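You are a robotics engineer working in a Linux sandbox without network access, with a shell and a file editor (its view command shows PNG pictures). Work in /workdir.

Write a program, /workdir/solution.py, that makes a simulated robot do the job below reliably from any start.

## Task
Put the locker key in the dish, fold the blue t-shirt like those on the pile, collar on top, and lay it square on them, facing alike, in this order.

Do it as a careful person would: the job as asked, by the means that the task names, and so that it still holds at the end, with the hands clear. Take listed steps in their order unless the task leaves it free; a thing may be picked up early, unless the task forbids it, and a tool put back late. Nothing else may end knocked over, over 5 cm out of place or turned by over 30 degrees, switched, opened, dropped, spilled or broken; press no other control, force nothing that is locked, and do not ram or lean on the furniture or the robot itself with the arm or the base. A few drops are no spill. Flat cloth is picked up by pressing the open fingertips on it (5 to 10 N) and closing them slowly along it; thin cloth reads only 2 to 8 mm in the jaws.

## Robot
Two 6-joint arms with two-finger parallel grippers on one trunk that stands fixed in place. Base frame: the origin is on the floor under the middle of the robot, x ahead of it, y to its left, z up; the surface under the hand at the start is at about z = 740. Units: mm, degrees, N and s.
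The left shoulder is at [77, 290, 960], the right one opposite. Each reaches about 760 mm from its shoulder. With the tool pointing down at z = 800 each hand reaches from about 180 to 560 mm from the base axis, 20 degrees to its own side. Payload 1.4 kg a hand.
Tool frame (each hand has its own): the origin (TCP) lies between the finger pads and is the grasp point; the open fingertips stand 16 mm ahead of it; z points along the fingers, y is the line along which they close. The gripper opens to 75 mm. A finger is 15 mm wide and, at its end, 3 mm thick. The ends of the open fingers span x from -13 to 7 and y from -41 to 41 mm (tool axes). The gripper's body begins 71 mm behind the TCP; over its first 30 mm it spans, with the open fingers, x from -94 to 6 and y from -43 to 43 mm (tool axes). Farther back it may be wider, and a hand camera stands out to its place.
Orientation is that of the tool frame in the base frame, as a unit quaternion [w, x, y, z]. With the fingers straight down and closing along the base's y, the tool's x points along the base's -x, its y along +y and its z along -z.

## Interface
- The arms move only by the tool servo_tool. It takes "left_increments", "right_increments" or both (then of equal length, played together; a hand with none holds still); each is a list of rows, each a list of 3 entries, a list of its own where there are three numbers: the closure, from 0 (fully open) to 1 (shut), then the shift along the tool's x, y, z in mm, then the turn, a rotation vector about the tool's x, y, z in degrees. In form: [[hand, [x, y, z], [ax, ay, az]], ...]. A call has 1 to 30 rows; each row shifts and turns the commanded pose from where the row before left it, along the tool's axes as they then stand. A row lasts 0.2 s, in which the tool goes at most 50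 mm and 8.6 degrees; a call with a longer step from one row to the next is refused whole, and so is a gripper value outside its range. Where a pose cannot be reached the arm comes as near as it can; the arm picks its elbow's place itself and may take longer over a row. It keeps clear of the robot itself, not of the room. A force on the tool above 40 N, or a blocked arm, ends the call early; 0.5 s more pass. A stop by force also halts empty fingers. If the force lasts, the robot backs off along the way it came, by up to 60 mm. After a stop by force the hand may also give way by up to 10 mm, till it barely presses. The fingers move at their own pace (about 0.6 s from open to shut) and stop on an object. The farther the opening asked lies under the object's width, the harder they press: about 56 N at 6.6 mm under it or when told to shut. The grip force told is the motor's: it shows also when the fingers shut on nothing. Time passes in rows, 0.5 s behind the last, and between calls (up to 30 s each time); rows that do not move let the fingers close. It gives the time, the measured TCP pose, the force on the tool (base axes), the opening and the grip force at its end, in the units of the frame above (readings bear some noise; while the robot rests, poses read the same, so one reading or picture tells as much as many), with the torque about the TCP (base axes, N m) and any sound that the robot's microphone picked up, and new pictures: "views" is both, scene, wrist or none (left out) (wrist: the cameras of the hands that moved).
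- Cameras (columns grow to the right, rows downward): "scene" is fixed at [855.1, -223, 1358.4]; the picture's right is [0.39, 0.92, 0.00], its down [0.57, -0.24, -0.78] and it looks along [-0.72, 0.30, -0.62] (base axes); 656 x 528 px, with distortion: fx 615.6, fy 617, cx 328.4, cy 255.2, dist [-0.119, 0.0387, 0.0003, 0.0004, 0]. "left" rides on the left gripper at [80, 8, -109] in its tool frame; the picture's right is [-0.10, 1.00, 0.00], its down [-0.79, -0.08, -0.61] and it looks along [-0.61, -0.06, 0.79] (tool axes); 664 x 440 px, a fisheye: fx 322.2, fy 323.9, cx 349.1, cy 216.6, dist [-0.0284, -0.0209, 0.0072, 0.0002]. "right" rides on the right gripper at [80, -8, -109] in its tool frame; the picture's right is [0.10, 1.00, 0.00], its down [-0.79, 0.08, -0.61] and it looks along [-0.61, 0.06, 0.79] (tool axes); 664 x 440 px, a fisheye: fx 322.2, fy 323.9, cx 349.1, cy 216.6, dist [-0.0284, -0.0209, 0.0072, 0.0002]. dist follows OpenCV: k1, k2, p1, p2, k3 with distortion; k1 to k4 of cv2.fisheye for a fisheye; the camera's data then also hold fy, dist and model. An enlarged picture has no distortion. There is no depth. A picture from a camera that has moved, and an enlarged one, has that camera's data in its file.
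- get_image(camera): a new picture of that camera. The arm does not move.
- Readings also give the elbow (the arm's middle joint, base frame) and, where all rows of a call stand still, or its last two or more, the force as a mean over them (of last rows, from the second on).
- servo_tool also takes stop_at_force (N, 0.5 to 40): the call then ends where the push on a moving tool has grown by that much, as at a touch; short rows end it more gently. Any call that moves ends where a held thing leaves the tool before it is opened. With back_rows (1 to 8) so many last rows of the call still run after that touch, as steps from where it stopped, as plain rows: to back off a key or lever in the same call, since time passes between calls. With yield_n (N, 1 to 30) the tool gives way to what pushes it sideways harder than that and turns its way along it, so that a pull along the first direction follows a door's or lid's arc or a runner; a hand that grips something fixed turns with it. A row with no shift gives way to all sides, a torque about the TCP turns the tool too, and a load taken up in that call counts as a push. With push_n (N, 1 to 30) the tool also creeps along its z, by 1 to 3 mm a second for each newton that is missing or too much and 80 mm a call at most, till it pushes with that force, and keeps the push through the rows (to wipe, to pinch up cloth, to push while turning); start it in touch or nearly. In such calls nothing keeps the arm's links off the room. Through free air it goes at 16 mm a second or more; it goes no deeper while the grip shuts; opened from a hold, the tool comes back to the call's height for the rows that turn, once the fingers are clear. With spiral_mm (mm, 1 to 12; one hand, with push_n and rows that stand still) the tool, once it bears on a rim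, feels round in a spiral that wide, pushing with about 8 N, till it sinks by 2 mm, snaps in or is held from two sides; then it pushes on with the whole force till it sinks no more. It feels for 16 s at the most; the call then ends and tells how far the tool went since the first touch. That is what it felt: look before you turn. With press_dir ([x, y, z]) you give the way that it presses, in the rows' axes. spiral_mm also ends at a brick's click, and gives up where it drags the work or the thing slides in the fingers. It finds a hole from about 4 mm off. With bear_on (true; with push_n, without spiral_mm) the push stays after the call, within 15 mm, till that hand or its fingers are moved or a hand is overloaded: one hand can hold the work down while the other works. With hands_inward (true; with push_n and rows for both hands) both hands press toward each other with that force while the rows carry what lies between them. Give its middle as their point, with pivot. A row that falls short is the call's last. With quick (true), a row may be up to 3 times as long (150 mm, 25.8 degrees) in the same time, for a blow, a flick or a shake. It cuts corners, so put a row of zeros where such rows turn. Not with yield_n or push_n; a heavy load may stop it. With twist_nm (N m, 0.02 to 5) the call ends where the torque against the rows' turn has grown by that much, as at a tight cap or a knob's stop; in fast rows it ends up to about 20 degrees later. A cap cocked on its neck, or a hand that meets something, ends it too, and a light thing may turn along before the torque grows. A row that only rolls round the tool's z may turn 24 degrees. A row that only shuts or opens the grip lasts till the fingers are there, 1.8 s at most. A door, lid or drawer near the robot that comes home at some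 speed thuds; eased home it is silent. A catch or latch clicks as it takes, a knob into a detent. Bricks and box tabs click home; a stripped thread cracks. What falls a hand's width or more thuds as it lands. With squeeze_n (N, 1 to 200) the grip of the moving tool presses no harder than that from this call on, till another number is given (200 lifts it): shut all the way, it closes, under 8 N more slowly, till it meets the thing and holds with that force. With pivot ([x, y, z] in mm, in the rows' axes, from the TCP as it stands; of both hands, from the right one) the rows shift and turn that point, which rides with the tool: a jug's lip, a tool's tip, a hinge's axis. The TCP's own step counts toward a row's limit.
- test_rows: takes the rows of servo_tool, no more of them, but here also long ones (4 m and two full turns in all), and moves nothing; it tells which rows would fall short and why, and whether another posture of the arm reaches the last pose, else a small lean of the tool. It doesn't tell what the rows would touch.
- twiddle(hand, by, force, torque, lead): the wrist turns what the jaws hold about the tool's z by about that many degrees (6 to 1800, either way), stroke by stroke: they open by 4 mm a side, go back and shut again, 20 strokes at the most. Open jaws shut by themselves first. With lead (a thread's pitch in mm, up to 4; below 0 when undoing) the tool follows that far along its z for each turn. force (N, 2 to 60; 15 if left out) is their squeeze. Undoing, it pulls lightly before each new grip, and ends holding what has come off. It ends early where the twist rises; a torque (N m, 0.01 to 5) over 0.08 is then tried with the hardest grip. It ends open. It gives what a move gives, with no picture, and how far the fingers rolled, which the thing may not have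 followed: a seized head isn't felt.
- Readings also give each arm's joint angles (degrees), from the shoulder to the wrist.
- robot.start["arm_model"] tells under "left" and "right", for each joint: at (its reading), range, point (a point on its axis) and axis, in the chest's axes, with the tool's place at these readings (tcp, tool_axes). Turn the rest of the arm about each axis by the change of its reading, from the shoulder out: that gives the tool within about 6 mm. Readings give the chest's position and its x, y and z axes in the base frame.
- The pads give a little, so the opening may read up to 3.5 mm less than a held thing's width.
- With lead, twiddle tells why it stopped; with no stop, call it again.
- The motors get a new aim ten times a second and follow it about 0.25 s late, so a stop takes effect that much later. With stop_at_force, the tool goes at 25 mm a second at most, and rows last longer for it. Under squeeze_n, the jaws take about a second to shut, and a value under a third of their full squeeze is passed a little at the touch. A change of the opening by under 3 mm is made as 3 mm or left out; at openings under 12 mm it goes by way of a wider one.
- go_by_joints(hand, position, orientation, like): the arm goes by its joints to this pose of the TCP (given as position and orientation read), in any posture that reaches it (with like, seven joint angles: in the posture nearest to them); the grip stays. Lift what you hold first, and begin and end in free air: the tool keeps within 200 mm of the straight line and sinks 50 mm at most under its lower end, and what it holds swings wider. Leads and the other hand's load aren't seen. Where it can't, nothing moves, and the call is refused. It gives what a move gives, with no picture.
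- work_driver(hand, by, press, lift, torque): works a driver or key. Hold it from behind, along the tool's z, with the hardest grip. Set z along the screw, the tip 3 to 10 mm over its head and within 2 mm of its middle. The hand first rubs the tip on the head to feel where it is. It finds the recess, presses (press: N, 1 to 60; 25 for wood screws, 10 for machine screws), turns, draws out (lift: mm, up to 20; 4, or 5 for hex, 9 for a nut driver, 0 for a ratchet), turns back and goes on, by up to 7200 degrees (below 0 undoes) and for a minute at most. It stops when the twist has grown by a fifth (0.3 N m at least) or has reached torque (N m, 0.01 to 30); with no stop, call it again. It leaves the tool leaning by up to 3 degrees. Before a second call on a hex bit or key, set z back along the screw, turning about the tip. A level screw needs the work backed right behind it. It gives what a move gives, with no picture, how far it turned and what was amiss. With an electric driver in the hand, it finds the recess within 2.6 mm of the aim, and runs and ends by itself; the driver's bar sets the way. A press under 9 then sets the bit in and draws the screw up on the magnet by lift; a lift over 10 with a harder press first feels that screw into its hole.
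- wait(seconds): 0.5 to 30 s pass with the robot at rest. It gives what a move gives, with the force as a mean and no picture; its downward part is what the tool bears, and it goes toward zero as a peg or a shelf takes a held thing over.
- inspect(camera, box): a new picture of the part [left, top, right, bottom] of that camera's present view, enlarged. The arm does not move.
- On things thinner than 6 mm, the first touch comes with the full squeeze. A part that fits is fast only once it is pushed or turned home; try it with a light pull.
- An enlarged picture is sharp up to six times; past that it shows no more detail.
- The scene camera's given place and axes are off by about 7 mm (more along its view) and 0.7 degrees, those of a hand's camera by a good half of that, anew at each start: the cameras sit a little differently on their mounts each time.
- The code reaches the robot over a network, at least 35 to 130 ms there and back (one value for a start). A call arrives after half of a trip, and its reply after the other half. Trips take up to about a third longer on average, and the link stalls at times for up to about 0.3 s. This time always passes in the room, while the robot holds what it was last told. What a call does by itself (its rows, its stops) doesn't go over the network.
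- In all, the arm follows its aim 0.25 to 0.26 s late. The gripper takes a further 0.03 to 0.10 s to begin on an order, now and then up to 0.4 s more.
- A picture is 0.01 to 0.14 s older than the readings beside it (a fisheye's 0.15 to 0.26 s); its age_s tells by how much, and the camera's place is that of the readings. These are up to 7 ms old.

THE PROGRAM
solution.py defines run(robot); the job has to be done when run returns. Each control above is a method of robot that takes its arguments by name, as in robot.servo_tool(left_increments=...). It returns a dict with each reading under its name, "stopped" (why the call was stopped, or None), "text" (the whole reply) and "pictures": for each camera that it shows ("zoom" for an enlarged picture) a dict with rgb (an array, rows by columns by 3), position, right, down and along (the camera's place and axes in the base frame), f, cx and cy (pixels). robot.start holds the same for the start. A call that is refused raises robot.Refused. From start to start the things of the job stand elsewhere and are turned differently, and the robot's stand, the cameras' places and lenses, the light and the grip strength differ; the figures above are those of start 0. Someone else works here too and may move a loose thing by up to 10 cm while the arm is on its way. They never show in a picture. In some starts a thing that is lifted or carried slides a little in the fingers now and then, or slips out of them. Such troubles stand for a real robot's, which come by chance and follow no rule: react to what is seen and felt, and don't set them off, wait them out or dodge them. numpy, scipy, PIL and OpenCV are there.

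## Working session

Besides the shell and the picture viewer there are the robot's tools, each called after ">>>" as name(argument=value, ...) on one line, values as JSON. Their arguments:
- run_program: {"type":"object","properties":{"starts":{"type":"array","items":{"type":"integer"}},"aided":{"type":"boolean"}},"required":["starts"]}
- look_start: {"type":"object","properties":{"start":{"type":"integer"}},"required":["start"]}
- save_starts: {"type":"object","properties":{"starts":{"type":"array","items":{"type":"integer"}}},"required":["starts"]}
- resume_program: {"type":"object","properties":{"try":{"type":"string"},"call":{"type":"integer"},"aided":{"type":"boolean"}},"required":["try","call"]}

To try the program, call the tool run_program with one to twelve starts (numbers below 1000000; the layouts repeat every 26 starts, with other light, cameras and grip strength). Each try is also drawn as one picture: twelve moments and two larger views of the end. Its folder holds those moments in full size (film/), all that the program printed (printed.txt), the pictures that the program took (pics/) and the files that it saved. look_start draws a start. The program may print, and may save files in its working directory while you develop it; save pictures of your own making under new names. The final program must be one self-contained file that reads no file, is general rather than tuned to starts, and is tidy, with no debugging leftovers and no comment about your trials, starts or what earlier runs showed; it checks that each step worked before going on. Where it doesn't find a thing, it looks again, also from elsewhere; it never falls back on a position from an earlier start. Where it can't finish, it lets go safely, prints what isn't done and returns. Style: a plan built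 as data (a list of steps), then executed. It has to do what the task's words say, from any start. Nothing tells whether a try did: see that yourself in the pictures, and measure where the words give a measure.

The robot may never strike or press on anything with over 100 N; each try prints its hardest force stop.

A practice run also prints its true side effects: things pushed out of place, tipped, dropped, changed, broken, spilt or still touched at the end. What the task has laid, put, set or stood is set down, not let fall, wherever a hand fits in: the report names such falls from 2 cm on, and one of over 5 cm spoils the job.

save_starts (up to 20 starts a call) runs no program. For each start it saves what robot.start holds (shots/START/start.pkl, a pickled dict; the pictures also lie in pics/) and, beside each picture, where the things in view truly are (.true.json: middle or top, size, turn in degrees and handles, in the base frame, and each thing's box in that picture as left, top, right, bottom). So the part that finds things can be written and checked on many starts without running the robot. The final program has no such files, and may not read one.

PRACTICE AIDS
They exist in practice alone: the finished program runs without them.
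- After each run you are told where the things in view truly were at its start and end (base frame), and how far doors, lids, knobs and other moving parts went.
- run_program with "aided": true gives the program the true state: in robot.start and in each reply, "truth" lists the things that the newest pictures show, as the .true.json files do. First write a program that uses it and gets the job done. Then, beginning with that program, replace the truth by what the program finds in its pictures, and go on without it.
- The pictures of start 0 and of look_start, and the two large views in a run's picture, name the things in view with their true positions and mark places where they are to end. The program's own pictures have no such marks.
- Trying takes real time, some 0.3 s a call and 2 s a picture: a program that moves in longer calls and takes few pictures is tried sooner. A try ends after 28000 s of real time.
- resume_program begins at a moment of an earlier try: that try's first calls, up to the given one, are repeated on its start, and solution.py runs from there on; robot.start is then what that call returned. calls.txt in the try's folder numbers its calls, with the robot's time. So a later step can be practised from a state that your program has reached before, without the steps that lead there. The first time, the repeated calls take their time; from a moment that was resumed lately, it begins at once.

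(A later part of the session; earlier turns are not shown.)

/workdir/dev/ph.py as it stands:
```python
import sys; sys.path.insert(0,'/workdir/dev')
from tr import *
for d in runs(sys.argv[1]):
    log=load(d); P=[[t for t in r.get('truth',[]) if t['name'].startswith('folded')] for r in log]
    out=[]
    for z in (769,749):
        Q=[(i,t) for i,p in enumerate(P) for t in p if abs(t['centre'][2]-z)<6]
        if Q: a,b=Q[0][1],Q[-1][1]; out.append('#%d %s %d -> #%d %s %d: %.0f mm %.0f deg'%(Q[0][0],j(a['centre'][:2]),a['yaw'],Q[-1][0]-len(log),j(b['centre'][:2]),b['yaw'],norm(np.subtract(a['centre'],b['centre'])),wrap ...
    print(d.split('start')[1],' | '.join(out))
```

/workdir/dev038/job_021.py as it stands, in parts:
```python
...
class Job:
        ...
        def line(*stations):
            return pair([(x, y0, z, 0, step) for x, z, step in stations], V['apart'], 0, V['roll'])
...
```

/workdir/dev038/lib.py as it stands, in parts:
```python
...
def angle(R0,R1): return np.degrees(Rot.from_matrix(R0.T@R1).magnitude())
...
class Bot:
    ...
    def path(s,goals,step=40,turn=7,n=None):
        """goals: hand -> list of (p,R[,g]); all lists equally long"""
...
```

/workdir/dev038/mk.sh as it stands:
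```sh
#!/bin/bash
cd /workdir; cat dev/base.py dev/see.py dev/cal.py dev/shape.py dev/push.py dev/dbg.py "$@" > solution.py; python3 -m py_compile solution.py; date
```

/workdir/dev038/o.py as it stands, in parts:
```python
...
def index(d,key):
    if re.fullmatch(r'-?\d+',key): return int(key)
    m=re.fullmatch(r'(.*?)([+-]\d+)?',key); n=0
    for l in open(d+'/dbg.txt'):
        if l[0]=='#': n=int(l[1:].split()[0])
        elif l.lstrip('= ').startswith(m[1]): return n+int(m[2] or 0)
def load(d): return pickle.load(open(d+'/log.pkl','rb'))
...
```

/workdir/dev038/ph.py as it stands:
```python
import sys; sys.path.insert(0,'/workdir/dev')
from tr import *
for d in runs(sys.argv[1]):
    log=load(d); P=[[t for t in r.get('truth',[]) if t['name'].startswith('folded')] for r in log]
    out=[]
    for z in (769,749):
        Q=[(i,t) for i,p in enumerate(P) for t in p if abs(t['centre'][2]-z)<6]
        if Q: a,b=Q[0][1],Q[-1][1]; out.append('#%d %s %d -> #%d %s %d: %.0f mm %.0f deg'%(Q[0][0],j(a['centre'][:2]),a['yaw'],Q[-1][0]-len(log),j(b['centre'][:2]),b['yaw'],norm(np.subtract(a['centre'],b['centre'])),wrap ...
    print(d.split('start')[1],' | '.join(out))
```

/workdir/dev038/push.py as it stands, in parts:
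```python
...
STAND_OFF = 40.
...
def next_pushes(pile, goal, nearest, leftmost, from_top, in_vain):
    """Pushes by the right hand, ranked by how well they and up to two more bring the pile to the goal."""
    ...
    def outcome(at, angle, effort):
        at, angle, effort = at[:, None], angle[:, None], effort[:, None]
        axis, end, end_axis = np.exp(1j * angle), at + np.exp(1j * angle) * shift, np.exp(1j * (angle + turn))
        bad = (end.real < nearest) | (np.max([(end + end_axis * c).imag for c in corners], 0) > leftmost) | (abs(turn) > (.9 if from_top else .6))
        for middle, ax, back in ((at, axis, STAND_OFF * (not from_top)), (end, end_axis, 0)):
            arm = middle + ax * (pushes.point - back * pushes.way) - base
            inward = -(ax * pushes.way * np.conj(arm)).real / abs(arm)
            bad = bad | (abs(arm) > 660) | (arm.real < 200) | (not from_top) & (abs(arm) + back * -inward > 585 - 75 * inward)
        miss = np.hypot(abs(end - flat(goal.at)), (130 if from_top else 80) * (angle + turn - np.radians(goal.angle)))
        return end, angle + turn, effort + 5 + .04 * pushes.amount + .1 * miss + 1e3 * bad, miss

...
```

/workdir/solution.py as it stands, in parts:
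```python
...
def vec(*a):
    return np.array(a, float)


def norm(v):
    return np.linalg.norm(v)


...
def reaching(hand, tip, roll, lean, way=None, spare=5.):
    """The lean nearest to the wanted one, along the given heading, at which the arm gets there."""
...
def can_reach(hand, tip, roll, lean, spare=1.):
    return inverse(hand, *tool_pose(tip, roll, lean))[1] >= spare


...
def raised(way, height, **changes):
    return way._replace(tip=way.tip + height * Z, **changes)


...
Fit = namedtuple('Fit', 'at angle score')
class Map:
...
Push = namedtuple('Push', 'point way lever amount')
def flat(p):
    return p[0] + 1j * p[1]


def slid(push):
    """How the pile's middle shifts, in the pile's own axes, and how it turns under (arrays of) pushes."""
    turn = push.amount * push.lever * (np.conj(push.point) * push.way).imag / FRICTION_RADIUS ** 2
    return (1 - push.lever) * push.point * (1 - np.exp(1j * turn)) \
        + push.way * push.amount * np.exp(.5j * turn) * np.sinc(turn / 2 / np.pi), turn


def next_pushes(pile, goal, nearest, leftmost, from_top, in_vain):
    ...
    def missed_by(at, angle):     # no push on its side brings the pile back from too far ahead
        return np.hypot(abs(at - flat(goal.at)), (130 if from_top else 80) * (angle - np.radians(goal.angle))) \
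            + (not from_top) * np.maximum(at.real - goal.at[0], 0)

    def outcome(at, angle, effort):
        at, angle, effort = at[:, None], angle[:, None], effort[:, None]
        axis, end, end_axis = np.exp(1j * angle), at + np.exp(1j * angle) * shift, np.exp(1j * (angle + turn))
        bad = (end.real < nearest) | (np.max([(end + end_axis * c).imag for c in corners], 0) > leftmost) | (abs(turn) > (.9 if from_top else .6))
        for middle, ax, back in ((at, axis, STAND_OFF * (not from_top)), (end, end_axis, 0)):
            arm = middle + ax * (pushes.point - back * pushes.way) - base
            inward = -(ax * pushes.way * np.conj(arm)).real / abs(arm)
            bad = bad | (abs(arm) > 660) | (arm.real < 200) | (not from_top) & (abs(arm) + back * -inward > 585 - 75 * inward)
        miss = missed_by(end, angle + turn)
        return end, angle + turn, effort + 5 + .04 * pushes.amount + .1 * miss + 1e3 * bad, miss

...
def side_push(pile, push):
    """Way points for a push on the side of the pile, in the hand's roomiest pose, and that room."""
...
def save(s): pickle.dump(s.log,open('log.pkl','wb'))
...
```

```bash
cd /workdir && cat dev/base.py
```

```text
import contextlib
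import functools
import itertools
import re
from collections import namedtuple

import cv2
import numpy as np
from scipy.spatial.transform import Rotation as Rot

HANDS = ('left', 'right')
SIDE = {'left': 1, 'right': -1}
TABLE = 740.
X, Y, Z = np.eye(3)
DOWN = np.diag([-1., 1, -1])


# ---------------------------------------------------------------- geometry
def vec(*a):
    return np.array(a, float)


def norm(v):
    return np.linalg.norm(v)


def unit(v):
    return np.asarray(v, float) / (norm(v) + 1e-12)


def toward(deg):
    return vec(np.cos(np.radians(deg)), np.sin(np.radians(deg)), 0)


def heading(v):
    return np.degrees(np.arctan2(v[1], v[0]))


def wrap(deg, period=360.):
    return (deg + period / 2) % period - period / 2


def level(p, height=0.):
    """The point that lies so high over the table below p."""
    return vec(p[0], p[1], TABLE + height)


def rot(axis, deg):
    return Rot.from_rotvec(unit(axis) * np.radians(deg)).as_matrix()


def turn_between(R0, R1):
    return np.degrees(Rot.from_matrix(R0.T @ R1).as_rotvec())


def slerp(R0, R1, t):
    return R0 @ Rot.from_rotvec(np.radians(turn_between(R0, R1)) * t).as_matrix()


# ---------------------------------------------------------------- the arms' kinematics
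LOW, HIGH = vec(-148, -88, 2, -85, 5, -116), vec(173, 118, 175, 85, 175, 116)
STIFFNESS = vec(78, 78, 78, 35, 13, 13)      # N m per radian
FRICTION = vec(.3, .45, .45, .8, .35, .3)    # degrees that a joint trails its command, at least
LEAD = vec(2, 2, 2, 3, 3, 3)                 # degrees by which a command may run ahead to make up for a lag
TIP = 12.                                    # cloth is held this far ahead of the TCP


def inverse(hand, p, R):
    """Joint angles for (arrays of) tool poses, and how far they are from the arm's limits."""
    def dot(a, b):
        return (a * b).sum(-1)
    s, x, z = SIDE[hand], R[..., 0], R[..., 2]
    w = p - 166.3 * z - 44 * x - vec(60, 300 * s, 960)
    az = np.arctan2(w[..., 1], w[..., 0])
    e = np.stack([np.cos(az), np.sin(az), 0 * az], -1)
    n = np.cross(Z, e)
    u = z - dot(z, n)[..., None] * n
    u = u / (np.linalg.norm(u, axis=-1, keepdims=True) + 1e-9)
    w = w - 74 * u
    r, up, upper, fore = dot(w, e) - 20, w[..., 2], 264., 252.24
    d = np.clip(np.hypot(r, up), 30, upper + fore - 1e-6)
    a = np.arctan2(up, r) + np.arccos((upper ** 2 + d * d - fore ** 2) / (2 * upper * d))
    b = np.degrees(a - np.arccos(np.clip((d * d - upper ** 2 - fore ** 2) / (2 * upper * fore), -1, 1))) - 13.76
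    x0 = np.cross(n, u)
    q = np.stack([-s * np.degrees(az), 90 - np.degrees(a), np.degrees(a) - b,
                  wrap(b - np.degrees(np.arctan2(u[..., 2], dot(u, e)))),
                  90 + s * np.degrees(np.arcsin(np.clip(dot(z, n), -1, 1))),
                  -s * np.degrees(np.arctan2(dot(x, np.cross(z, x0)), dot(x, x0)))], -1)
    return q, np.minimum(np.minimum(q - LOW, HIGH - q).min(-1), (upper + fore - np.hypot(r, up)) / 2)


def forward(hand, q):
    """The tool's place and axes, and a point and the axis of each joint."""
    s = SIDE[hand]
    points = [(60, 920), (80, 960), (80, 1224), (325, 1284), (325, 1210), (325, 1174)]
    R, t, axes = np.eye(3), np.zeros(3), []
    for (x, z), axis, deg in zip(points, (-s * Z, Y, Y, Y, s * X, s * Z), q - vec(0, 0, 90, 90, 90, 0)):
        p, step = vec(x, 300 * s, z), rot(axis, deg)
        axes.append((R @ p + t, R @ axis))
        R, t = R @ step, t + R @ (p - step @ p)
    return R @ vec(281, 300 * s, 1043.7) + t, R @ DOWN, axes


def jacobian(hand, q, at):
    return np.array([np.r_[np.cross(axis, at - p) / 1000, axis] for p, axis in forward(hand, q)[2]]).T


def bearing(hand, p):
    """The heading of a point as seen from the arm's base."""
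    return heading(p - vec(60, 300 * SIDE[hand], 0))


def tool_pose(tip, roll, lean):
    """The hand is turned by roll about the vertical; then its fingers lean the way of, and by, lean."""
    R = Rot.from_rotvec(np.radians(np.cross(lean, Z))).as_matrix() @ rot(Z, roll) @ DOWN
    return tip - TIP * R[..., 2], R


def reaching(hand, tip, roll, lean, way=None, spare=5.):
    """The lean nearest to the wanted one, along the given heading, at which the arm gets there."""
    more = np.arange(-40, 136, 2.)
    leans = lean + more[:, None] * toward(bearing(hand, tip) if way is None else way)
    room = inverse(hand, *tool_pose(tip, roll, leans))[1]
    good = room >= min(spare, room.max() - .3)
    return leans[good][np.argmin(abs(more[good]))]


def can_reach(hand, tip, roll, lean, spare=1.):
    return inverse(hand, *tool_pose(tip, roll, lean))[1] >= spare


def pressing(hand, p, R, force):
    """The command that makes the soft arm, held at this pose, exert that force with its fingertips."""
    q = inverse(hand, p, R)[0]
    return forward(hand, q + np.degrees(force @ jacobian(hand, q, p + 16 * R[:, 2])[:3] / STIFFNESS))[:2]


# ---------------------------------------------------------------- moving
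Way = namedtuple('Way', 'tip roll grip lean force step', defaults=(None, None, np.zeros(3), np.zeros(3), 47.))


class Trouble(Exception):
    """A step did not come out as it should."""


def joints(reply, hand):
    return np.delete(np.array(reply[hand + '_joint angles'], float), 2)


def increments(start, goals):
    """The rows that lead from a pose through a list of (place, axes, closure)."""
    return [[float(np.clip(grip, 0, 1)), (R0.T @ (p - p0)).tolist(), turn_between(R0, R).tolist()]
            for (p0, R0, *_), (p, R, grip) in zip([start] + goals, goals)]


class Arms:
    """Moves the fingertips through way points; keeps the commanded poses and the last readings."""

    def __init__(self, robot):
        self.robot, self.now = robot, robot.start
        self.offsets = {h: np.zeros(6) for h in HANDS}
        self.command = {h: self.pose(h) for h in HANDS}
        self.way = {h: Way(p + TIP * R[:, 2], 0., 0.) for h, (p, R) in self.command.items()}
        self.trailing = {h: joints(self.now, h) for h in HANDS}     # where friction alone would leave the joints
        self.adrift = set()
        self.log = [robot.start]  # DEV

    def pose(self, hand):
        return np.array(self.now[hand + '_position']), \
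            Rot.from_quat(np.roll(self.now[hand + '_orientation'], -1)).as_matrix()

    def tip(self, hand):
        p, R = forward(hand, joints(self.now, hand) + self.offsets[hand])[:2]
        return p + TIP * R[:, 2]

    def gap(self, hand):
        return self.now[hand + '_finger_gap']

    def aim(self, hand, p, R):
        """The command that brings the hand truly to this pose."""
        return forward(hand, inverse(hand, p, R)[0] - self.offsets[hand])[:2]

    def route(self, ways):
        """The poses, one a row, by which the hands go through their way points in step, and the last way points."""
        paths, here = {h: [] for h in ways}, {h: self.way[h] for h in ways}
        for i in range(max(map(len, ways.values()))):
            goal, n = {}, 1
            for h in ways:
                w, a = ways[h][min(i, len(ways[h]) - 1)], here[h]
                roll = a.roll if w.roll is None else w.roll
                goal[h] = b = Way(w.tip, roll, a.grip if w.grip is None else w.grip,
                                  reaching(h, w.tip, roll, w.lean), w.force)
                swing = norm(turn_between(tool_pose(a.tip, a.roll, a.lean)[1], tool_pose(b.tip, b.roll, b.lean)[1]))
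                n = max(n, int(np.ceil(max(norm(b.tip - a.tip) / w.step, swing / 7.8))))
            for h in ways:
                for t in np.arange(1, n + 1) / n:
                    tip, roll, grip, lean, force = (a + (b - a) * t for a, b in zip(here[h][:5], goal[h][:5]))
                    if not can_reach(h, tip, roll, lean, 3):
                        lean = reaching(h, tip, roll, lean, spare=3.5)
                    paths[h].append((*pressing(h, *tool_pose(tip, roll, lean), force), grip))
            here = goal
        return paths, here

    def clear(self, **ways):
        """Whether the arms can go through these way points without meeting their limits or the robot."""
        if not all(can_reach(h, w.tip, w.roll, reaching(h, w.tip, w.roll, w.lean)) for h in ways for w in ways[h]):
            return False
        call = {}
        for h, path in self.route(ways)[0].items():
            some = path[::-1 - len(path) // 14][::-1]
            call[h + '_increments'] = increments(self.command[h], [(*self.aim(h, p, R), 0.) for p, R, _ in some])
        text = self.robot.test_rows(**call)['text']
        if 'fall short' in text: dbg('test', text[:150])  # DEV
        return 'would fall short' not in text

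    def cut_up(self, goals):
        """Adds goals wherever the step from one to the next is too long for a row."""
        rows, last = [], self.command
        for goal in goals:
            n = 1 + int(max(max(norm(p - last[h][0]) / 49.5, norm(turn_between(last[h][1], R)) / 8.5)
                            for h, (p, R, _) in goal.items()))
            rows += [{h: (last[h][0] + (p - last[h][0]) * k / n, slerp(last[h][1], R, k / n), grip)
                      for h, (p, R, grip) in goal.items()} for k in range(1, n + 1)]
            last = goal
        return rows

    def play(self, paths, views='none', jolts=0):
        """Plays lists of (place, axes, closure), one entry a row, and goes on after so many stops by force."""
        goals = [{h: (*self.aim(h, p, R), grip) for h, (p, R, grip) in zip(paths, row)} for row in zip(*paths.values())]
        shortfalls = 0
        while goals:
            goals = self.cut_up(goals)
            call = {h + '_increments': increments(self.command[h], [g[h] for g in goals[:30]]) for h in paths}
            if min(inverse(h, *g[h][:2])[1] for h in paths for g in goals) < 0: dbg('UNREACH', [g[0] for g in goals[-1].values()])  # DEV
            self.now = self.robot.servo_tool(**call, views=views if len(goals) <= 30 else 'none')
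            early = re.search(r'(?:out of reach.*?|stopped in )row (\d+)', self.now['text'])
            count, stopped = int(early[1]) if early else 30, self.now['stopped']
            done, goals = goals[:count], goals[count:]
            for h in paths:
                self.command[h] = done[-1][h][:2]
                for goal in done:
                    q = inverse(h, *goal[h][:2])[0]
                    self.trailing[h] = np.clip(self.trailing[h], q - FRICTION, q + FRICTION)
            note(self)  # DEV
            if early or stopped:
                self.adrift.update(paths)
                shortfalls += 1
            if stopped or shortfalls > 3:
                for h in paths:
                    self.take_up(h)
                if 'force' not in str(stopped) or shortfalls > jolts:
                    raise Trouble('the arm stopped: %s' % (stopped or 'out of reach'))
                goals = done[-1:] + goals

    def take_up(self, hand):
        """Goes on from where the hand is read to be."""
        self.command[hand], self.trailing[hand] = self.pose(hand), joints(self.now, hand)
        p, R = forward(hand, inverse(hand, *self.command[hand])[0] + self.offsets[hand])[:2]
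        lean = np.degrees(np.arccos(np.clip(-R[2, 2], -1, 1))) * unit(R[:, 2] * vec(1, 1, 0))
        ahead = bearing(hand, p)
        roll = ahead + wrap(heading((tool_pose(p, 0, lean)[1].T @ R)[:, 0] * vec(1, -1, 0)) - ahead)
        self.way[hand] = Way(p + TIP * R[:, 2], roll, 1. if self.gap(hand) < 9 else 1 - self.gap(hand) / 75, lean)

    def resync(self):
        """After a stop the commanded pose is known only roughly; a move by the joints makes it exact again."""
        for h in sorted(self.adrift):
            p, R = self.command[h]
            dbg('resync', h, self.pose(h)[0] - p)  # DEV
            try:
                self.now = self.robot.go_by_joints(hand=h, position=p.tolist(), like=self.now[h + '_joint angles'],
                                                   orientation=np.roll(Rot.from_matrix(R).as_quat(), 1).tolist())
            except self.robot.Refused as e:
                dbg('refused', e)  # DEV
                continue
            note(self)  # DEV
            self.adrift.discard(h)

    def move(self, left=None, right=None, rest=0, settle=False, **options):
        """Both hands go through their way points in step; then they stand for some rows."""
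        paths, last = self.route({h: w if isinstance(w, list) else [w] for h, w in zip(HANDS, (left, right)) if w})
        if settle:      # the joints come home from one side, so that their play is always taken up alike
            for h, path in paths.items():
                before = forward(h, inverse(h, *path[-1][:2])[0] - vec(.6, 0, 0, 3, 3, 5))[:2]
                path += [(*before, path[-1][2])] * 2 + path[-1:]
        self.play({h: p + p[-1:] * rest for h, p in paths.items()}, **options)
        self.way.update(last)

    def squeeze(self, hand, grip):
        """Opens or shuts the fingers where the hand stands."""
        self.now = self.robot.servo_tool(**{hand + '_increments': [[grip, [0, 0, 0], [0, 0, 0]]] * 2})
        self.way[hand] = self.way[hand]._replace(grip=grip)
        note(self)  # DEV
        if self.now['stopped']:
            self.adrift.add(hand)
            self.take_up(hand)

    def creep(self, hand, *ways):
        """Goes to close way points, one a call, and makes up for what the joints are seen to lag."""
        for w in ways:
            w = w._replace(lean=reaching(hand, w.tip, w.roll, w.lean))
            goal, read = inverse(hand, *tool_pose(w.tip, w.roll, w.lean))[0], joints(self.now, hand)
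            lead = self.trailing[hand] - read + FRICTION * np.clip((goal - self.offsets[hand] - read) / .2, -1, 1)
            (p0, R0), (p, R) = self.command[hand], forward(hand, goal + np.clip(lead, -LEAD, LEAD))[:2]
            p0, R0 = forward(hand, inverse(hand, p0, R0)[0] + self.offsets[hand])[:2]
            self.play({hand: [(p0 + (p - p0) * t, slerp(R0, R, t), w.grip) for t in (.5, 1, 1)]})
            self.way[hand] = w
            dbg('creep', self.tip(hand) - w.tip, lead)  # DEV

    def shove(self, hand, ways, forces):
        """Takes one hand through close way points, exerting the given force at each."""
        poses = [tool_pose(w.tip, w.roll, reaching(hand, w.tip, w.roll, w.lean)) for w in ways]
        self.play({hand: [(*pressing(hand, *pose, f), ways[0].grip) for pose, f in zip(poses, forces)]})
        self.way[hand] = ways[-1]._replace(lean=reaching(hand, *ways[-1][:2], ways[-1].lean))

    def pinch(self, left=None, right=None, force=6., **options):
        """Presses the open fingertips on the cloth at these way points and shuts them slowly."""
        ways, paths = {h: w for h, w in (('left', left), ('right', right)) if w}, {}
        for h, w in ways.items():
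            a = self.way[h]
            (p0, R0), grip = tool_pose(a.tip, a.roll, a.lean), a.grip
            p, R = tool_pose(w.tip + 4 * Z, w.roll, w.lean)
            q, S = pressing(h, p, R, -force * Z)
            paths[h] = [(p0 + (p + 12 * Z - p0) * t, slerp(R0, R, t), grip) for t in (1 / 3, 2 / 3, 1)] \
                + [(p + (q - p) * t, slerp(R, S, t), grip) for t in (0, .5, 1)] \
                + [(q + 1.2 * Z * (k % 2 == 0), S, min(1, grip + (1 - grip) * k / 5)) for k in range(7)]
        self.play(paths, **options)
        self.way.update({h: w._replace(grip=1.) for h, w in ways.items()})


def upright(hand, spot, roll, grip=None):
    """A way point at which both fingertips stand level, with as little lean as the reach allows."""
    side = roll if abs(wrap(bearing(hand, spot) - roll)) < 90 else roll + 180
    return Way(spot, roll, grip, reaching(hand, spot, roll, np.zeros(3), side))


def sighting(hand, target, roll, distance=330.):
    """A way point from which the camera sees the target clear of the fingers."""
    lean = np.zeros(3)
    for _ in range(8):
        tip = target - tool_pose(target, roll, lean)[1] @ (vec(80, 0, -109 - TIP) + distance * vec(-.21, 0, .98))
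        lean = (lean + reaching(hand, tip, roll, np.zeros(3), spare=7.)) / 2
    return Way(tip, roll, 0., lean)


def raised(way, height, **changes):
    return way._replace(tip=way.tip + height * Z, **changes)
```

```bash
cd /workdir && cat dev/see.py dev/cal.py dev/shape.py; cat /tmp/simp.py; cat dev/pb.sh
```

```text
# ---------------------------------------------------------------- pictures
FINGERS = np.array([[250, 160], [284, 160], [292, 315], [420, 315], [414, 156], [450, 156],
                    [590, 320], [530, 440], [170, 440], [120, 320]])


class View:
    """A hand camera's picture, placed by the arm's joint angles and their offsets."""

    def __init__(self, reply, hand, offsets=np.zeros(6)):
        self.hand, self.camera = hand, reply['pictures'][hand]
        c = self.camera
        self.rgb, self.read_at = c['rgb'], np.array(c['position'], float)
        self.read_axes = np.c_[c['right'], c['down'], c['along']]
        self.lens = np.array([[c['f'], 0, c['cx']], [0, c['fy'], c['cy']], [0, 0, 1.]]), np.array(c['dist'], float)
        self.jacobian = jacobian(hand, joints(reply, hand), self.read_at)
        self.free = np.ones(self.rgb.shape[:2], 'u1')
        cv2.fillPoly(self.free, [FINGERS], 0)
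        shut = int(1.15 * (75 - reply[hand + '_finger_gap']))
        if shut > 3:
            cv2.rectangle(self.free, (250, 156), (292 + shut, 440), 0, -1)
            cv2.rectangle(self.free, (414 - shut, 156), (450, 440), 0, -1)
        self.place(offsets)

    def place(self, offsets):
        d = self.jacobian @ np.radians(offsets)
        self.at, self.axes = self.read_at + 1000 * d[:3], Rot.from_rotvec(d[3:]).as_matrix() @ self.read_axes

    def pixels(self, points):
        (K, k), d = self.lens, (points - self.at) @ self.axes
        r = np.hypot(d[..., 0], d[..., 1]) + 1e-9
        a = np.arctan2(r, d[..., 2])
        s = a * np.polyval(np.r_[k[::-1], 1], a * a) / r
        return np.where(a < 1.05, K[0, 0] * d[..., 0] * s + K[0, 2], -9).astype('f4'), \
            (K[1, 1] * d[..., 1] * s + K[1, 2]).astype('f4')

    def rays(self, pixels):
        n = cv2.fisheye.undistortPoints(np.asarray(pixels, float).reshape(-1, 1, 2), *self.lens)[:, 0]
        n = np.c_[n, np.ones(len(n))]
        return n / np.linalg.norm(n, axis=1, keepdims=True)

    def ground(self, pixels, z=TABLE):
        d = self.rays(pixels) @ self.axes.T
        return self.at + d * ((z - self.at[2]) / d[:, 2])[:, None]

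    def sample(self, image, points):
        return cv2.remap(image, *self.pixels(points), cv2.INTER_LINEAR)

    @functools.cache
    def colours(self):
        """The picture's colours as fractions of the table's."""
        rgb = cv2.GaussianBlur(self.rgb, (0, 0), .8).astype('f4') + 2
        grey = rgb.mean(2)
        return rgb / np.median(rgb[(grey > .85 * np.percentile(grey[self.free > 0], 93)) & (self.free > 0)], 0)

    def cloth(self):
        c = self.colours()
        return (c[..., 2] > 1.25 * c[..., 0]) & (c.mean(2) < .7) | self.stripe()

    def stripe(self):
        r, g, b = np.moveaxis(self.colours(), 2, 0)
        return (r - b > .14) & (r > 1.2 * b) & (g - b > .2 * (r - b))

    def dark(self):
        c = self.colours()
        return (c[..., 2] < 1.25 * c[..., 0]) & (c.max(2) < .45)


def grid(box, pitch, z):
    """Points at height z over (x0, x1, y0, y1), laid out as a picture with the far left corner first."""
    x, y = np.meshgrid(np.arange(box[1], box[0], -pitch), np.arange(box[3], box[2], -pitch), indexing='ij')
    return np.dstack([x, y, np.full(x.shape, z)])


def blobs(mask):
    """The connected parts of a mask, the largest first."""
    n, labels, stats, _ = cv2.connectedComponentsWithStats(mask.astype('u1'))
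    return [labels == k + 1 for k in np.argsort(-stats[1:, cv2.CC_STAT_AREA])[:8]]


def knob_pixel(view):
    """Where the key's red knob is in the picture, or None."""
    c = view.colours()
    red = (c[..., 0] > 1.9 * c[..., 1]) & (c[..., 0] > 1.9 * c[..., 2]) & (c[..., 1] < 1.35 * c[..., 2]) \
        & (c[..., 0] > .2) & (view.free > 0)
    for blob in blobs(cv2.morphologyEx(red.astype('u1'), cv2.MORPH_CLOSE, np.ones((5, 5)))):
        hull = cv2.convexHull(cv2.findNonZero(blob.astype('u1')))
        m = cv2.moments(hull)
        if m['m00'] < 40 or not view.free[cv2.dilate(blob.astype('u1'), np.ones((5, 5))) > 0].all():
            continue
        pixel = vec(m['m10'], m['m01']) / m['m00']
        width = 2 * np.sqrt(m['m00'] / np.pi) * norm(view.ground(pixel, TABLE + 12)[0] - view.at) / view.lens[0][0, 0]
        if 22 < width < 46:
            return pixel


Fit = namedtuple('Fit', 'at angle score')


class Map:
    """A top view of one kind of thing, by the nearest camera: 1 where it is, -1 where it is not, 0 where none sees."""
    BOX, PITCH = (120, 980, -860, 780), 2.

    def __init__(self, views, kind=View.cloth, height=3., solid=False):
        points = grid(self.BOX, self.PITCH, TABLE + height)
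        self.points, self.value = points, np.zeros(points.shape[:2], 'f4')
        nearest = np.full(self.value.shape, np.inf)
        for w in views:
            distance = np.linalg.norm(points - w.at, axis=2)
            seen = (w.sample(w.free.astype('f4'), points) > .99) & (distance < nearest)
            mask = kind(w).astype('f4')
            value = w.sample(mask, points)
            if solid:       # the sides of a block show beside its top; its foot tells them apart
                value = np.minimum(value, w.sample(mask, points - height * Z))
            self.value[seen], nearest[seen] = 2 * value[seen] - 1, distance[seen]

    def cell(self, p):
        return np.stack([self.BOX[3] - p[..., 1], self.BOX[1] - p[..., 0]], -1) / self.PITCH

    def inside(self, polygon):
        return cv2.fillPoly(np.zeros(self.value.shape, 'u1'), [np.rint(self.cell(polygon)).astype('i4')], 1) > 0

    def extent(self, start, angle, limit, width=16.):
        """How far the thing reaches from a point along a heading."""
        steps = np.arange(0, limit, 1.)
        points = start + steps[:, None, None] * toward(angle) + span(0, width / 2)[:, None] * toward(angle + 90)
        value = cv2.remap(self.value, *np.moveaxis(self.cell(points), 2, 0).astype('f4'), cv2.INTER_LINEAR).mean(1)
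        return steps[np.argmax(np.cumsum(np.where(value > 0, .5, 1) * value))]

    def fit(self, outline, near, radius, angles, band=9):
        """Where, and how turned, a piece of outline (the thing on its left) fits best; the score is 1 at most."""
        line = np.vstack([np.linspace(a, b, int(norm(np.subtract(b, a))) + 1) for a, b in zip(outline, outline[1:])])
        inward = np.gradient(line, axis=0) @ [[0, 1], [-1, 0]]
        inward /= np.linalg.norm(inward, axis=1, keepdims=True) + 1e-9
        depth = np.arange(-band + .5, band)
        probes = np.pad((line + depth[:, None, None] * inward).reshape(-1, 2), ((0, 0), (0, 1)))
        weight = np.repeat(np.sign(depth), len(line)) / len(probes)
        k, r = int(np.linalg.norm(probes, axis=1).max() / self.PITCH) + 2, int(radius / self.PITCH)
        u, v = np.rint(self.cell(near)).astype(int)
        patch = cv2.warpAffine(self.value, vec([1, 0, k + r - u], [0, 1, k + r - v]), (2 * (k + r) + 1,) * 2)
        best = Fit(level(near), 0., -1.)
        for angle in angles:
            kernel = np.zeros((2 * k + 1,) * 2, 'f4')
            np.add.at(kernel, tuple(np.rint(k - (probes @ rot(Z, angle).T)[:, :2] / self.PITCH).astype(int).T), weight)
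            _, score, _, (du, dv) = cv2.minMaxLoc(cv2.matchTemplate(patch, kernel, cv2.TM_CCORR))
            if score > best.score:
                best = Fit(vec(self.BOX[1] - (v + dv - r) * self.PITCH, self.BOX[3] - (u + du - r) * self.PITCH, TABLE),
                           float(angle), score)
        return best


def placed(fit, x, y):
    """The point (x, y) of a fitted thing, on the table."""
    return fit.at + x * toward(fit.angle) + y * toward(fit.angle + 90)


def rectangle(length, width):
    return [(length / 2 * i, width / 2 * j) for i, j in ((1, 1), (-1, 1), (-1, -1), (1, -1), (1, 1))]


def span(middle, half, step=2.):
    return middle + np.arange(-half, half + .01, step)


# ---------------------------------------------------------------- finding the joints' offsets
OFFSET_SPREAD = vec(.35, .35, .35, 2.5, 2.5, 2.5) # degrees, fixed for a run
JOINT_PLAY = vec(.1, .1, .1, .5, .4, 1.)          # degrees, from picture to picture


def features(view):
    u, v = view.pixels(grid((150, 950, -800, 700), 1.5, TABLE + 15))
    grey = (255 * np.clip(view.colours().mean(2) / 1.15, 0, 1) ** .6).astype('u1')
    usable = cv2.erode(cv2.remap(view.free, u, v, cv2.INTER_NEAREST), np.ones((13, 13)))
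    points, marks = cv2.SIFT_create(1200, contrastThreshold=.008).detectAndCompute(
        cv2.remap(grey, u, v, cv2.INTER_LINEAR), usable)
    p = np.array([k.pt for k in points], 'f4').reshape(-1, 2)
    if len(p) < 8:
        return None
    return p, marks, view.rays(np.hstack([cv2.remap(m, p[:, :1], p[:, 1:], cv2.INTER_LINEAR) for m in (u, v)]))


def matches(views):
    found, pairs = [features(w) for w in views], []
    for a, b in itertools.combinations(range(len(views)), 2):
        if found[a] is None or found[b] is None:
            continue
        (pa, ma, ra), (pb, mb, rb) = found[a], found[b]
        ij = [(m.queryIdx, m.trainIdx) for m, n in cv2.BFMatcher().knnMatch(ma, mb, k=2)
              if m.distance < .8 * n.distance and norm(pa[m.queryIdx] - pb[m.trainIdx]) < 90]
        if len(ij) >= 8:
            i, j = np.array(ij).T
            good = cv2.estimateAffine2D(pa[i], pb[j], ransacReprojThreshold=20.)[1]
            if good is not None and good.sum() >= 6:
                pairs += [(a, b, ra[m], rb[n]) for m, n in np.array(ij)[good[:, 0] > 0][:100]]
    return pairs


def calibrate(views):
    """The joint offsets of both arms with which the pictures agree about the things on the table."""
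    pairs = matches(views)
    if len(pairs) < 40:
        raise Trouble('the pictures have too little in common')
    ia, ib, ra, rb = (np.array(c) for c in zip(*pairs))
    band = vec(TABLE - 10, TABLE + 75)

    def errors(x):
        x = x.reshape(-1, 6)
        for w, play in zip(views, x[2:]):
            w.place(x[HANDS.index(w.hand)] * OFFSET_SPREAD + play * JOINT_PLAY)
        axes, at = np.array([w.axes for w in views]), np.array([w.at for w in views])
        a, b = np.einsum('nij,nj->ni', axes[ia], ra), np.einsum('nij,nj->ni', axes[ib], rb)
        d, ab = at[ib] - at[ia], (a * b).sum(1)
        far, near = ((at[ia, 2, None] - band) / np.maximum(-a[:, 2:], .05)).T
        t = np.clip(((d * a).sum(1) - ab * (d * b).sum(1)) / np.maximum(1 - ab * ab, 1e-6), near, far)
        seen = a * t[:, None] - d
        return 320 * (seen / np.linalg.norm(seen, axis=1, keepdims=True) - b)

    x = np.zeros(6 * (2 + len(views)))
    for soft in (30, 20, 10, 5, 3, 2, 1.5, 1.5):
        e = errors(x)
        weight = 1 / (1 + (e * e).sum(1, keepdims=True) / soft ** 2) / max(1.5, soft / 4)
        J = np.array([((errors(x + 1e-3 * d) - e) * weight).ravel() * 1e3 for d in np.eye(len(x))]).T
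        x = x - np.linalg.solve(J.T @ J + np.eye(len(x)), J.T @ (e * weight).ravel() + x)
    errors(x)
    return {h: x[6 * i:6 * i + 6] * OFFSET_SPREAD for i, h in enumerate(HANDS)}


# ---------------------------------------------------------------- outlines (x toward the collar, y to the left)
NEAR_HEM_CORNER = [(0, 80), (0, 0), (80, 0)]
FAR_HEM_CORNER = [(45, 0), (0, 0), (0, -140)]
HALF_NECKLINE = [(0, 0), (2, 45), (8, 60), (18, 69), (8, 78), (0, 100)]
NECKLINE = [(x, -y) for x, y in HALF_NECKLINE[:0:-1]] + HALF_NECKLINE
LENGTH, WIDTH = 352., 272.              # of a folded shirt
STRIPE_TO_MIDDLE, STRIPE_TO_NECK, STRIPE_TO_HEM = 47., 198., 440.
REAR_INSET, FORE_INSET = 139., 135.     # from the shirt's middle line to where it is held for a side fold
DISH = rectangle(110, 110)


def table_edge(views):
    """The x of the table's near edge."""
    points = grid((140, 420, -300, 300), 2., TABLE)
    rises = []
    for w in views:
        shade = np.where(w.sample(w.free, points) > 0, w.sample(w.colours().min(2), points), np.nan)
        rises.append(np.clip(shade[:-4] - shade[4:], -.15, .15))
    return points[2 + np.argmax(np.nansum(np.hstack(rises), 1)), 0, 0]


def find_dish(views):
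    return Map(views, View.dark, 14.).fit(DISH, vec(440, 350, 0), 290, span(0, 45, 6))


def free_spot(views, front):
    """A bare place on the table that both hands reach."""
    cloth = Map(views)
    room = cv2.distanceTransform((cloth.value < 0).astype('u1'), cv2.DIST_L2, 3) * cloth.PITCH
    free = cloth.points[(room > 52) & (cloth.points[..., 0] > front + 42) & (cloth.points[..., 1] < 100)]
    if not len(free):
        raise Trouble('there is no bare place to pass the key')
    return level(free[np.argmin(np.linalg.norm(free - vec(60, 300, TABLE), axis=1))])


def find_key(views):
    """The middle of the key's knob, from one picture or more, or None."""
    seen = [(w, p) for w, p in ((w, knob_pixel(w)) for w in views) if p is not None]
    if not seen:
        return None
    guesses = [np.array([w.ground(p, TABLE + h)[0] for w, p in seen]) for h in np.arange(12, 80, 2.)]
    return min(guesses, key=lambda g: g.std(0).sum() + .08 * g[0, 2]).mean(0)


def blade_heading(view, knob):
    """The way that the key's blade points: the darkest grey spoke round the knob."""
    angles = np.arange(0, 360, 5.)
    ring = np.array([[knob - 6 * Z + r * toward(a) for r in range(26, 38, 2)] for a in angles])
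    shade = np.where(view.sample(view.cloth().astype('u1') | ~view.free & 1, ring) > 0, 1,
                     view.sample(view.colours().max(2), ring)).mean(1)
    return angles[np.argmax(np.minimum(np.roll(shade, 4), np.roll(shade, -4)) - shade)]


def find_stripe(views, near, angle, height=4., shortest=140.):
    """The middle of the stripe on a shirt's chest and the way to the collar; None unless all of it shows."""
    top = Map(views, View.stripe, height)
    mask = (top.value > 0) & (np.linalg.norm(top.points - level(near), axis=2) < 260)
    parts = blobs(cv2.dilate(mask.astype('u1'), np.ones((15, 15))))
    points = top.points[parts[0] & mask] if parts else []
    if len(points) < 60:
        return None
    along = np.linalg.svd(points - points.mean(0), full_matrices=False)[2][0]
    ends = np.percentile((points - points.mean(0)) @ along, [1, 99])
    if np.ptp(ends) < shortest:
        return None
    return Fit(level(points.mean(0) + ends.mean() * along), angle + wrap(heading(along) + 90 - angle, 180), np.ptp(ends))


def borders(views, pile, height):
    """How far the cloth at a pile reaches from its middle: to the back, the right, the front and the left."""
    top = Map(views, height=height, solid=True)
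    mask = (top.value > 0) & (np.linalg.norm(top.points - pile.at, axis=2) < LENGTH)
    parts = blobs(cv2.morphologyEx(mask.astype('u1'), cv2.MORPH_OPEN, np.ones((3, 3))))
    if not parts:
        raise Trouble('the pile is not in sight')
    points = ((top.points[parts[0]] - pile.at) @ rot(Z, pile.angle))[:, :2]
    return np.r_[-points.min(0), points.max(0)]
import sys,pickle; sys.path.insert(0,'/workdir')
src=open('/workdir/solution.py').read()
H=pickle.load(open('/tmp/homes.pkl','rb'))[::2]
def trial(edits,near=(502,-350,-62)):
    t=src
    for a,b in edits: assert a in t,a; t=t.replace(a,b)
    g={}; exec(t,g); globals().update({k:v for k,v in g.items() if k[0]!='_'})
    rng=np.random.default_rng(0); out=[]
    for gx,gy,ga in H:
        goal=Fit(vec(gx,gy,740),ga,1); pile=Fit(vec(near[0]-4+rng.normal()*7,near[1]+rng.normal()*7,740),near[2]+rng.normal()*3,1)
        for count in range(10):
            if max(norm(pile.at-goal.at)/15,abs(pile.angle-ga)/10)<1+.08*count: break
            ps=next_pushes(pile,goal,min(330,gx),0,False,[])
            if not ps: break
            p=ps[0]; rear=p.point.real<-170; left=p.point.imag>0
            p=p._replace(amount=max(1,p.amount+(0 if rear else -1 if left else 1)+rng.normal()*7)); sh,tu=slid(p)
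            sh+=1j*p.way*(tu*(21 if rear else 11 if left else 6)+rng.normal()*3.6); sh*=np.exp(1j*np.radians(pile.angle))
            pile=pile._replace(at=pile.at+vec(sh.real,sh.imag,0),angle=pile.angle+np.degrees(tu)+rng.normal()*2-1)
        out.append((count,*(pile.at-goal.at)[:2],pile.angle-ga,norm(pile.at-goal.at)))
    o=np.array(out); print(edits,'mean',o.mean(0),'max',abs(o).max(0),'n>25',(o[:,4]>25).sum(),flush=True)
if __name__=='__main__':
  for e in eval(sys.argv[1]): trial(e)
sed -n '/== pile_back/,/== dish_back/p' $1/dbg.txt | grep -E '^(push |at )' | sed 's/array//g; s/np.float64//g; s/, *740\. *//g; s/\(\.[0-9]\)[0-9]*/\1/g; s/[][(),]/ /g; s/  */ /g' | cut -c1-56 | paste - - | head -${2:-8}
```

```bash
cd /workdir && for d in runs/051_start1276 runs/051_start1260 runs/051_start1249 runs/051_start1270; do echo $d; bash dev/pb.sh $d 12; done; python3 dev/ph.py 051 | sed -E 's/#[^:]*://g'; python3 - <<'E'
import pickle,numpy as np
H=pickle.load(open('/tmp/homes.pkl','rb')); print(len(H)); print(np.round(np.array(H)[::3]).astype(int).tolist())
E
```

```text
runs/051_start1276
push 94. -139. 90. 36. 5.3 -134.6 17.6 9.5 0. 	at 515.2 -328.5 -48.5 469.9 -355.8 2.4 
push 57. -139. 90. 12. 5.4 -122.7 15. 13.2 0. 	at 527.7 -315.9 -45.8 469.9 -355.8 2.4 
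push -176. 0. -20. 12. 4.6 113.7 8.2 -18.3 0. 	at 528.6 -317. -45.5 469.9 -355.8 2.4 
push -176. 0. -20. 12. 4.6 113.4 8.3 -18.2 0. 	at 528.9 -318.5 -45.2 469.9 -355.8 2.4 
push -176. 50. -20. 12. 5.0 118.4 8.3 -18.2 0. 	at 529.2 -318.4 -45.0 469.9 -355.8 2.4 
push 94. -139. 90. 12. 5.8 -124.1 14.2 14.1 0. 	at 538.1 -301.6 -40.7 469.9 -355.8 2.4 
push 94. -139. 90. 12. 6.0 -121.5 13. 15.2 0. 	at 547.7 -282.2 -35.4 469.9 -355.8 2.4 
push -128. 133. -90. 36. -3.9 53.6 10. -0. 0. 	at 532.7 -313.4 -19.6 469.9 -355.8 2.4 
push -17. 133. -90. 130. 0.0 71.5 10.9 -4.2 0. 	at 519.4 -436.8 -3.9 469.9 -355.8 2.4 
push 20. -139. 90. 90. 1.0 -98.2 19.8 2.6 0. 	at 531.8 -335.4 -0.3 469.9 -355.8 2.4 
push 20. -139. 90. 130. 2.9 -96.1 11.3 9.9 0. 	at 530.6 -184.9 7.7 469.9 -355.8 2.4 
push 20. 133. -90. 108. 0.9 96.1 13.4 -1.3 0. 	at 540.7 -280.1 3.2 469.9 -355.8 2.4 
runs/051_start1260
push 94. -139. 90. 52. 5.2 -135.8 18. 8.7 0. 	at 537.2 -318.3 -43.8 505. -420.7 7.9 
push -176. 0. -20. 12. 4.3 112.4 8.8 -18. 0. 	at 542.5 -327.7 -42.6 505. -420.7 7.9 
push -176. 0. -20. 12. 4.1 110.4 9.2 -17.8 0. 	at 547.3 -335.8 -41.0 505. -420.7 7.9 
push -128. 133. -90. 12. -3.5 54.0 8.1 -1.8 0. 	at 539.9 -343.9 -35.2 505. -420.7 7.9 
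push -54. 133. -90. 108. -1.4 54.1 13.5 -7.2 0. 	at 506.6 -446.1 -13.9 505. -420.7 7.9 
push -128. 133. -90. 17. 6.7 75.2 -4.8 -19.4 0. 	at 503.6 -475.9 -0.7 505. -420.7 7.9 
push -17. -139. 90. 25. 0.4 -94.6 16.2 1.9 0. 	at 507.2 -449.4 -2.0 505. -420.7 7.9 
push -17. -139. 90. 25. 0.5 -92.1 10.2 1.2 0. 	at 507.3 -447.8 -1.9 505. -420.7 7.9 
push 20. -139. 90. 30. 0.5 -91.4 20.7 1.1 0. 	at 509.3 -416. 2.1 505. -420.7 7.9 
runs/051_start1249
push -176. -50. -20. 75. 2.9 72.3 2.3 -19.9 0. 	at 528.3 -423.7 -35.1 537.2 -432.5 -2.1 
push 94. -139. 90. 30. 4.3 -124.4 16.5 6. 0. 	at 543.8 -397.1 -23.8 537.2 -432.5 -2.1 
push -128. 133. -90. 36. 4.6 67.7 -5.7 -12.8 0. 	at 540.1 -435.8 -6.2 537.2 -432.5 -2.1 
runs/051_start1270
push -176. -101. -20. 25. 4.7 98.6 2.7 -19.8 0. 	at 494.2 -369. -50.7 458.4 -407.2 -5.4 
push -91. 133. -90. 90. -2.1 42.0 5.6 -2.9 0. 	at 452.1 -448.4 -21.4 458.4 -407.2 -5.4 
push 94. -139. 90. 43. 0.2 -109.9 12.5 0.3 0. 	at 466.7 -411.8 -5.5 458.4 -407.2 -5.4 
1249  6 mm -6 deg |  18 mm -12 deg
1251  13 mm -7 deg |  14 mm -11 deg
1252  17 mm -14 deg |  41 mm -18 deg
1257  11 mm -8 deg |  24 mm -11 deg
1258  22 mm -2 deg |  56 mm -10 deg
1260  10 mm -6 deg |  4 mm -9 deg
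1262  12 mm 3 deg |  17 mm -1 deg
1263  16 mm -7 deg |  13 mm -13 deg
1268  15 mm -8 deg |  26 mm -13 deg
1270  11 mm -1 deg |  9 mm -3 deg
1274  7 mm 0 deg |  14 mm -3 deg
1276  71 mm -16 deg |  72 mm -16 deg
57
[[528, -424, 3], [533, -436, 13], [526, -492, 10], [549, -529, 8], [476, -352, 3], [554, -575, -8], [543, -398, 0], [539, -434, -2], [533, -513, 1], [555, -573, -8], [471, -429, 17], [541, -433, -2], [563, -409, 11], [474, -537, -12], [456, -413, -5], [538, -436, -2], [561, -417, 10], [476, -534, -11], [456, -412, -5]]
```

```bash
cd /workdir && cat > /tmp/roomtab.py <<'E'
import sys,pickle,time; sys.path.insert(0,'/workdir')
exec(open('/workdir/solution.py').read())
rng=np.random.default_rng(0)
a,b=176,136
rim = [(-a + 1j * y, np.exp(1j * slant)) for y in np.linspace(35 - b, b - 35, 5) for slant in (-.35, 0, .35)] + [(x + side * b - 3j, -side) for side in (1j, -1j) for x in np.linspace(48 - a, a - 82, 7)]
out=[]; t=time.time()
while time.time()-t<150:
    pile=Fit(vec(rng.uniform(450,570),rng.uniform(-580,-300),740),rng.uniform(-70,15),1)
    p,w=rim[rng.integers(len(rim))] if rng.random()<.5 else rim[rng.integers(15,22)]
    push=Push(p,w,1.,rng.choice([12,30,60,100]))
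    sh,tu=slid(push)
    if abs(tu)>.6: continue
    ax=np.exp(1j*np.radians(pile.angle)); f=[]
    for mid,x in ((flat(pile.at),ax),(flat(pile.at)+ax*sh,ax*np.exp(1j*tu))):
        arm=mid+x*p-(60-300j); rel=x*w*np.conj(arm)/abs(arm); f+=[abs(arm),np.degrees(np.angle(rel)),arm.real]
    if f[0]>670 or f[3]>670: continue
    ways,room=side_push(pile,push)
    ok=all(can_reach('right',w_.tip,w_.roll,reaching('right',w_.tip,w_.roll,w_.lean)) for w_ in (raised(ways[0],160),ways[0],ways[-1]))
    out.append((p.real,p.imag,np.degrees(np.angle(w)),push.amount,*f,room,ok))
np.save('/tmp/roomtab.npy',np.array(out)); print(len(out))
E
python3 /tmp/roomtab.py; python3 - <<'E'
import numpy as np, cv2
o=np.load('/tmp/roomtab.npy')
im=np.full((520,1100,3),255,'u1')
for r in o:
    k=4 if r[4]>r[7] else 7
    rr,an=r[k],r[k+1]
    col=(255,0,255) if not r[11] else (0,160,0) if r[10]>0 else (0,200,255) if r[10]>-4 else (0,0,255)
    cv2.circle(im,(int(550+an*3),int(700-rr)),3,col,-1 if r[0]>-170 else 1)
for rr in range(200,700,50): cv2.putText(im,str(rr),(0,700-rr),0,.4,(0,0,0)); cv2.line(im,(30,700-rr),(1100,700-rr),(200,200,200))
for an in range(-180,181,30): cv2.putText(im,str(an),(540+an*3,515),0,.4,(0,0,0))
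for an in range(-180,181,2): cv2.circle(im,(int(550+an*3),int(700-585-75*np.cos(np.radians(an)))),1,(0,0,0))
cv2.imwrite('view/room.png',im)
E
```

```text
2683
```

View /workdir/view/room.png

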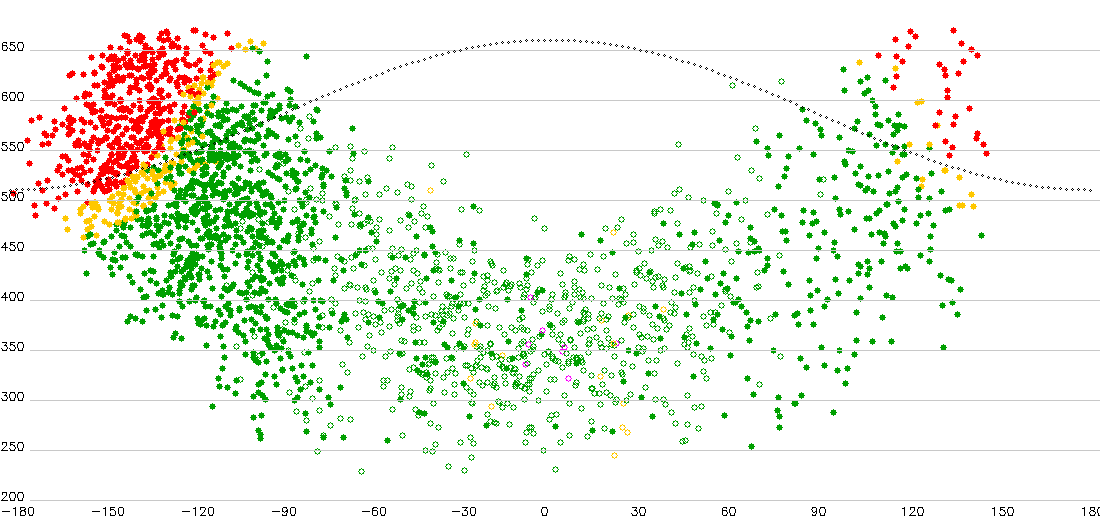

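```bash
cd /workdir && python3 - <<'E'
s=open('dev/push.py').read()
old=s[s.index("        for middle, ax, back in"):s.index("        miss = missed_by(end")]
new='''        for middle, ax in ((at, axis), (end, end_axis)):    # pushing toward the arm's base, the hand has less reach
            arm = middle + ax * pushes.point - base
            inward = (not from_top) * abs(np.angle(ax * pushes.way / arm, deg=True))
            bad = bad | (abs(arm) > np.minimum(660, 884 - 2.6 * inward)) \\
                | ((arm - (not from_top) * STAND_OFF * ax * pushes.way).real < 200)
'''
open('/tmp/edit.txt','w').write(repr((old,new)))
E
cat > /tmp/simp2.py <<'E'
import sys,pickle; sys.path.insert(0,'/workdir')
src=open('/workdir/solution.py').read()
H=pickle.load(open('/tmp/homes.pkl','rb'))
H=sorted(H)[:18]+sorted(H)[18::3]
ED=eval(open('/tmp/edit.txt').read())
def trial(edits,near=(502,-350,-62),verbose=False):
    t=src
    for a,b in edits: assert a in t,a; t=t.replace(a,b)
    g={}; exec(t,g); globals().update({k:v for k,v in g.items() if k[0]!='_' and k not in ('H',)})
    rng=np.random.default_rng(0); out=[]; rej=0
    for gx,gy,ga in H:
        goal=Fit(vec(gx,gy,740),ga,1); pile=Fit(vec(near[0]-4+rng.normal()*7,near[1]+rng.normal()*7,740),near[2]+rng.normal()*3,1); log=[]
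        for count in range(10):
            if max(norm(pile.at-goal.at)/15,abs(pile.angle-ga)/10)<1+.08*count: break
            ps=next_pushes(pile,goal,min(330,gx),0,False,[])
            for p in ps:
                if side_push(pile,p)[1]>-4: break
                rej+=1
            else: break
            rear=p.point.real<-170; left=p.point.imag>0
            log.append('%d,%d,%d'%(p.point.real,p.point.imag,p.amount))
            p=p._replace(amount=max(1,p.amount+(0 if rear else -1 if left else 1)+rng.normal()*7)); sh,tu=slid(p)
            sh+=1j*p.way*(tu*(21 if rear else 11 if left else 6)+rng.normal()*3.6); sh*=np.exp(1j*np.radians(pile.angle))
            pile=pile._replace(at=pile.at+vec(sh.real,sh.imag,0),angle=pile.angle+np.degrees(tu)+rng.normal()*2-1)
        out.append((count,*(pile.at-goal.at)[:2],pile.angle-ga,norm(pile.at-goal.at)))
        if verbose and (out[-1][4]>22 or count>6): print(np.round([gx,gy,ga]),np.round(out[-1]),' '.join(log))
    o=np.array(out); print(near,'mean',o.mean(0),'max',abs(o).max(0),'n>25',(o[:,4]>25).sum(),'rej',rej,flush=True)
if __name__=='__main__':
  for e in eval(sys.argv[1]): trial(*e)
E
(python3 /tmp/simp2.py "[([],(502,-350,-62),1)]" > /tmp/a.txt &  python3 /tmp/simp2.py "[([ED],(502,-350,-62),1)]" > /tmp/b.txt; wait); cat /tmp/a.txt /tmp/b.txt
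```

```text
[ 471. -359.    2.] [  9. -14. 108.  28. 109.] -176,-101,20 94,-139,12 94,-139,12 94,-139,12 94,-139,17 94,-139,12 -91,133,20 -17,133,130 57,-139,130 57,-139,130
[ 476. -352.    3.] [ 9. 22. 11.  7. 25.] -176,-101,17 -176,-50,17 94,-139,12 -176,-50,12 -176,0,12 -176,-50,12 -128,133,62 20,-139,20 57,133,20 57,-139,130
[ 507. -422.    8.] [  7.  -7.  19. -11.  20.] 94,-139,36 -176,0,12 -176,0,12 -128,133,43 -17,133,62 20,133,30 57,-139,75
(502, -350, -62) mean [ 3.9 -0.1  6.1 -3.3 13. ] max [  9.   22.1 108.2  28.3 109.1] n>25 1 rej 259
(502, -350, -62) mean [ 3.6 -0.5 -0.6 -4.2  9.9] max [ 6.  17.4 18.  12.3 18.6] n>25 0 rej 0
```

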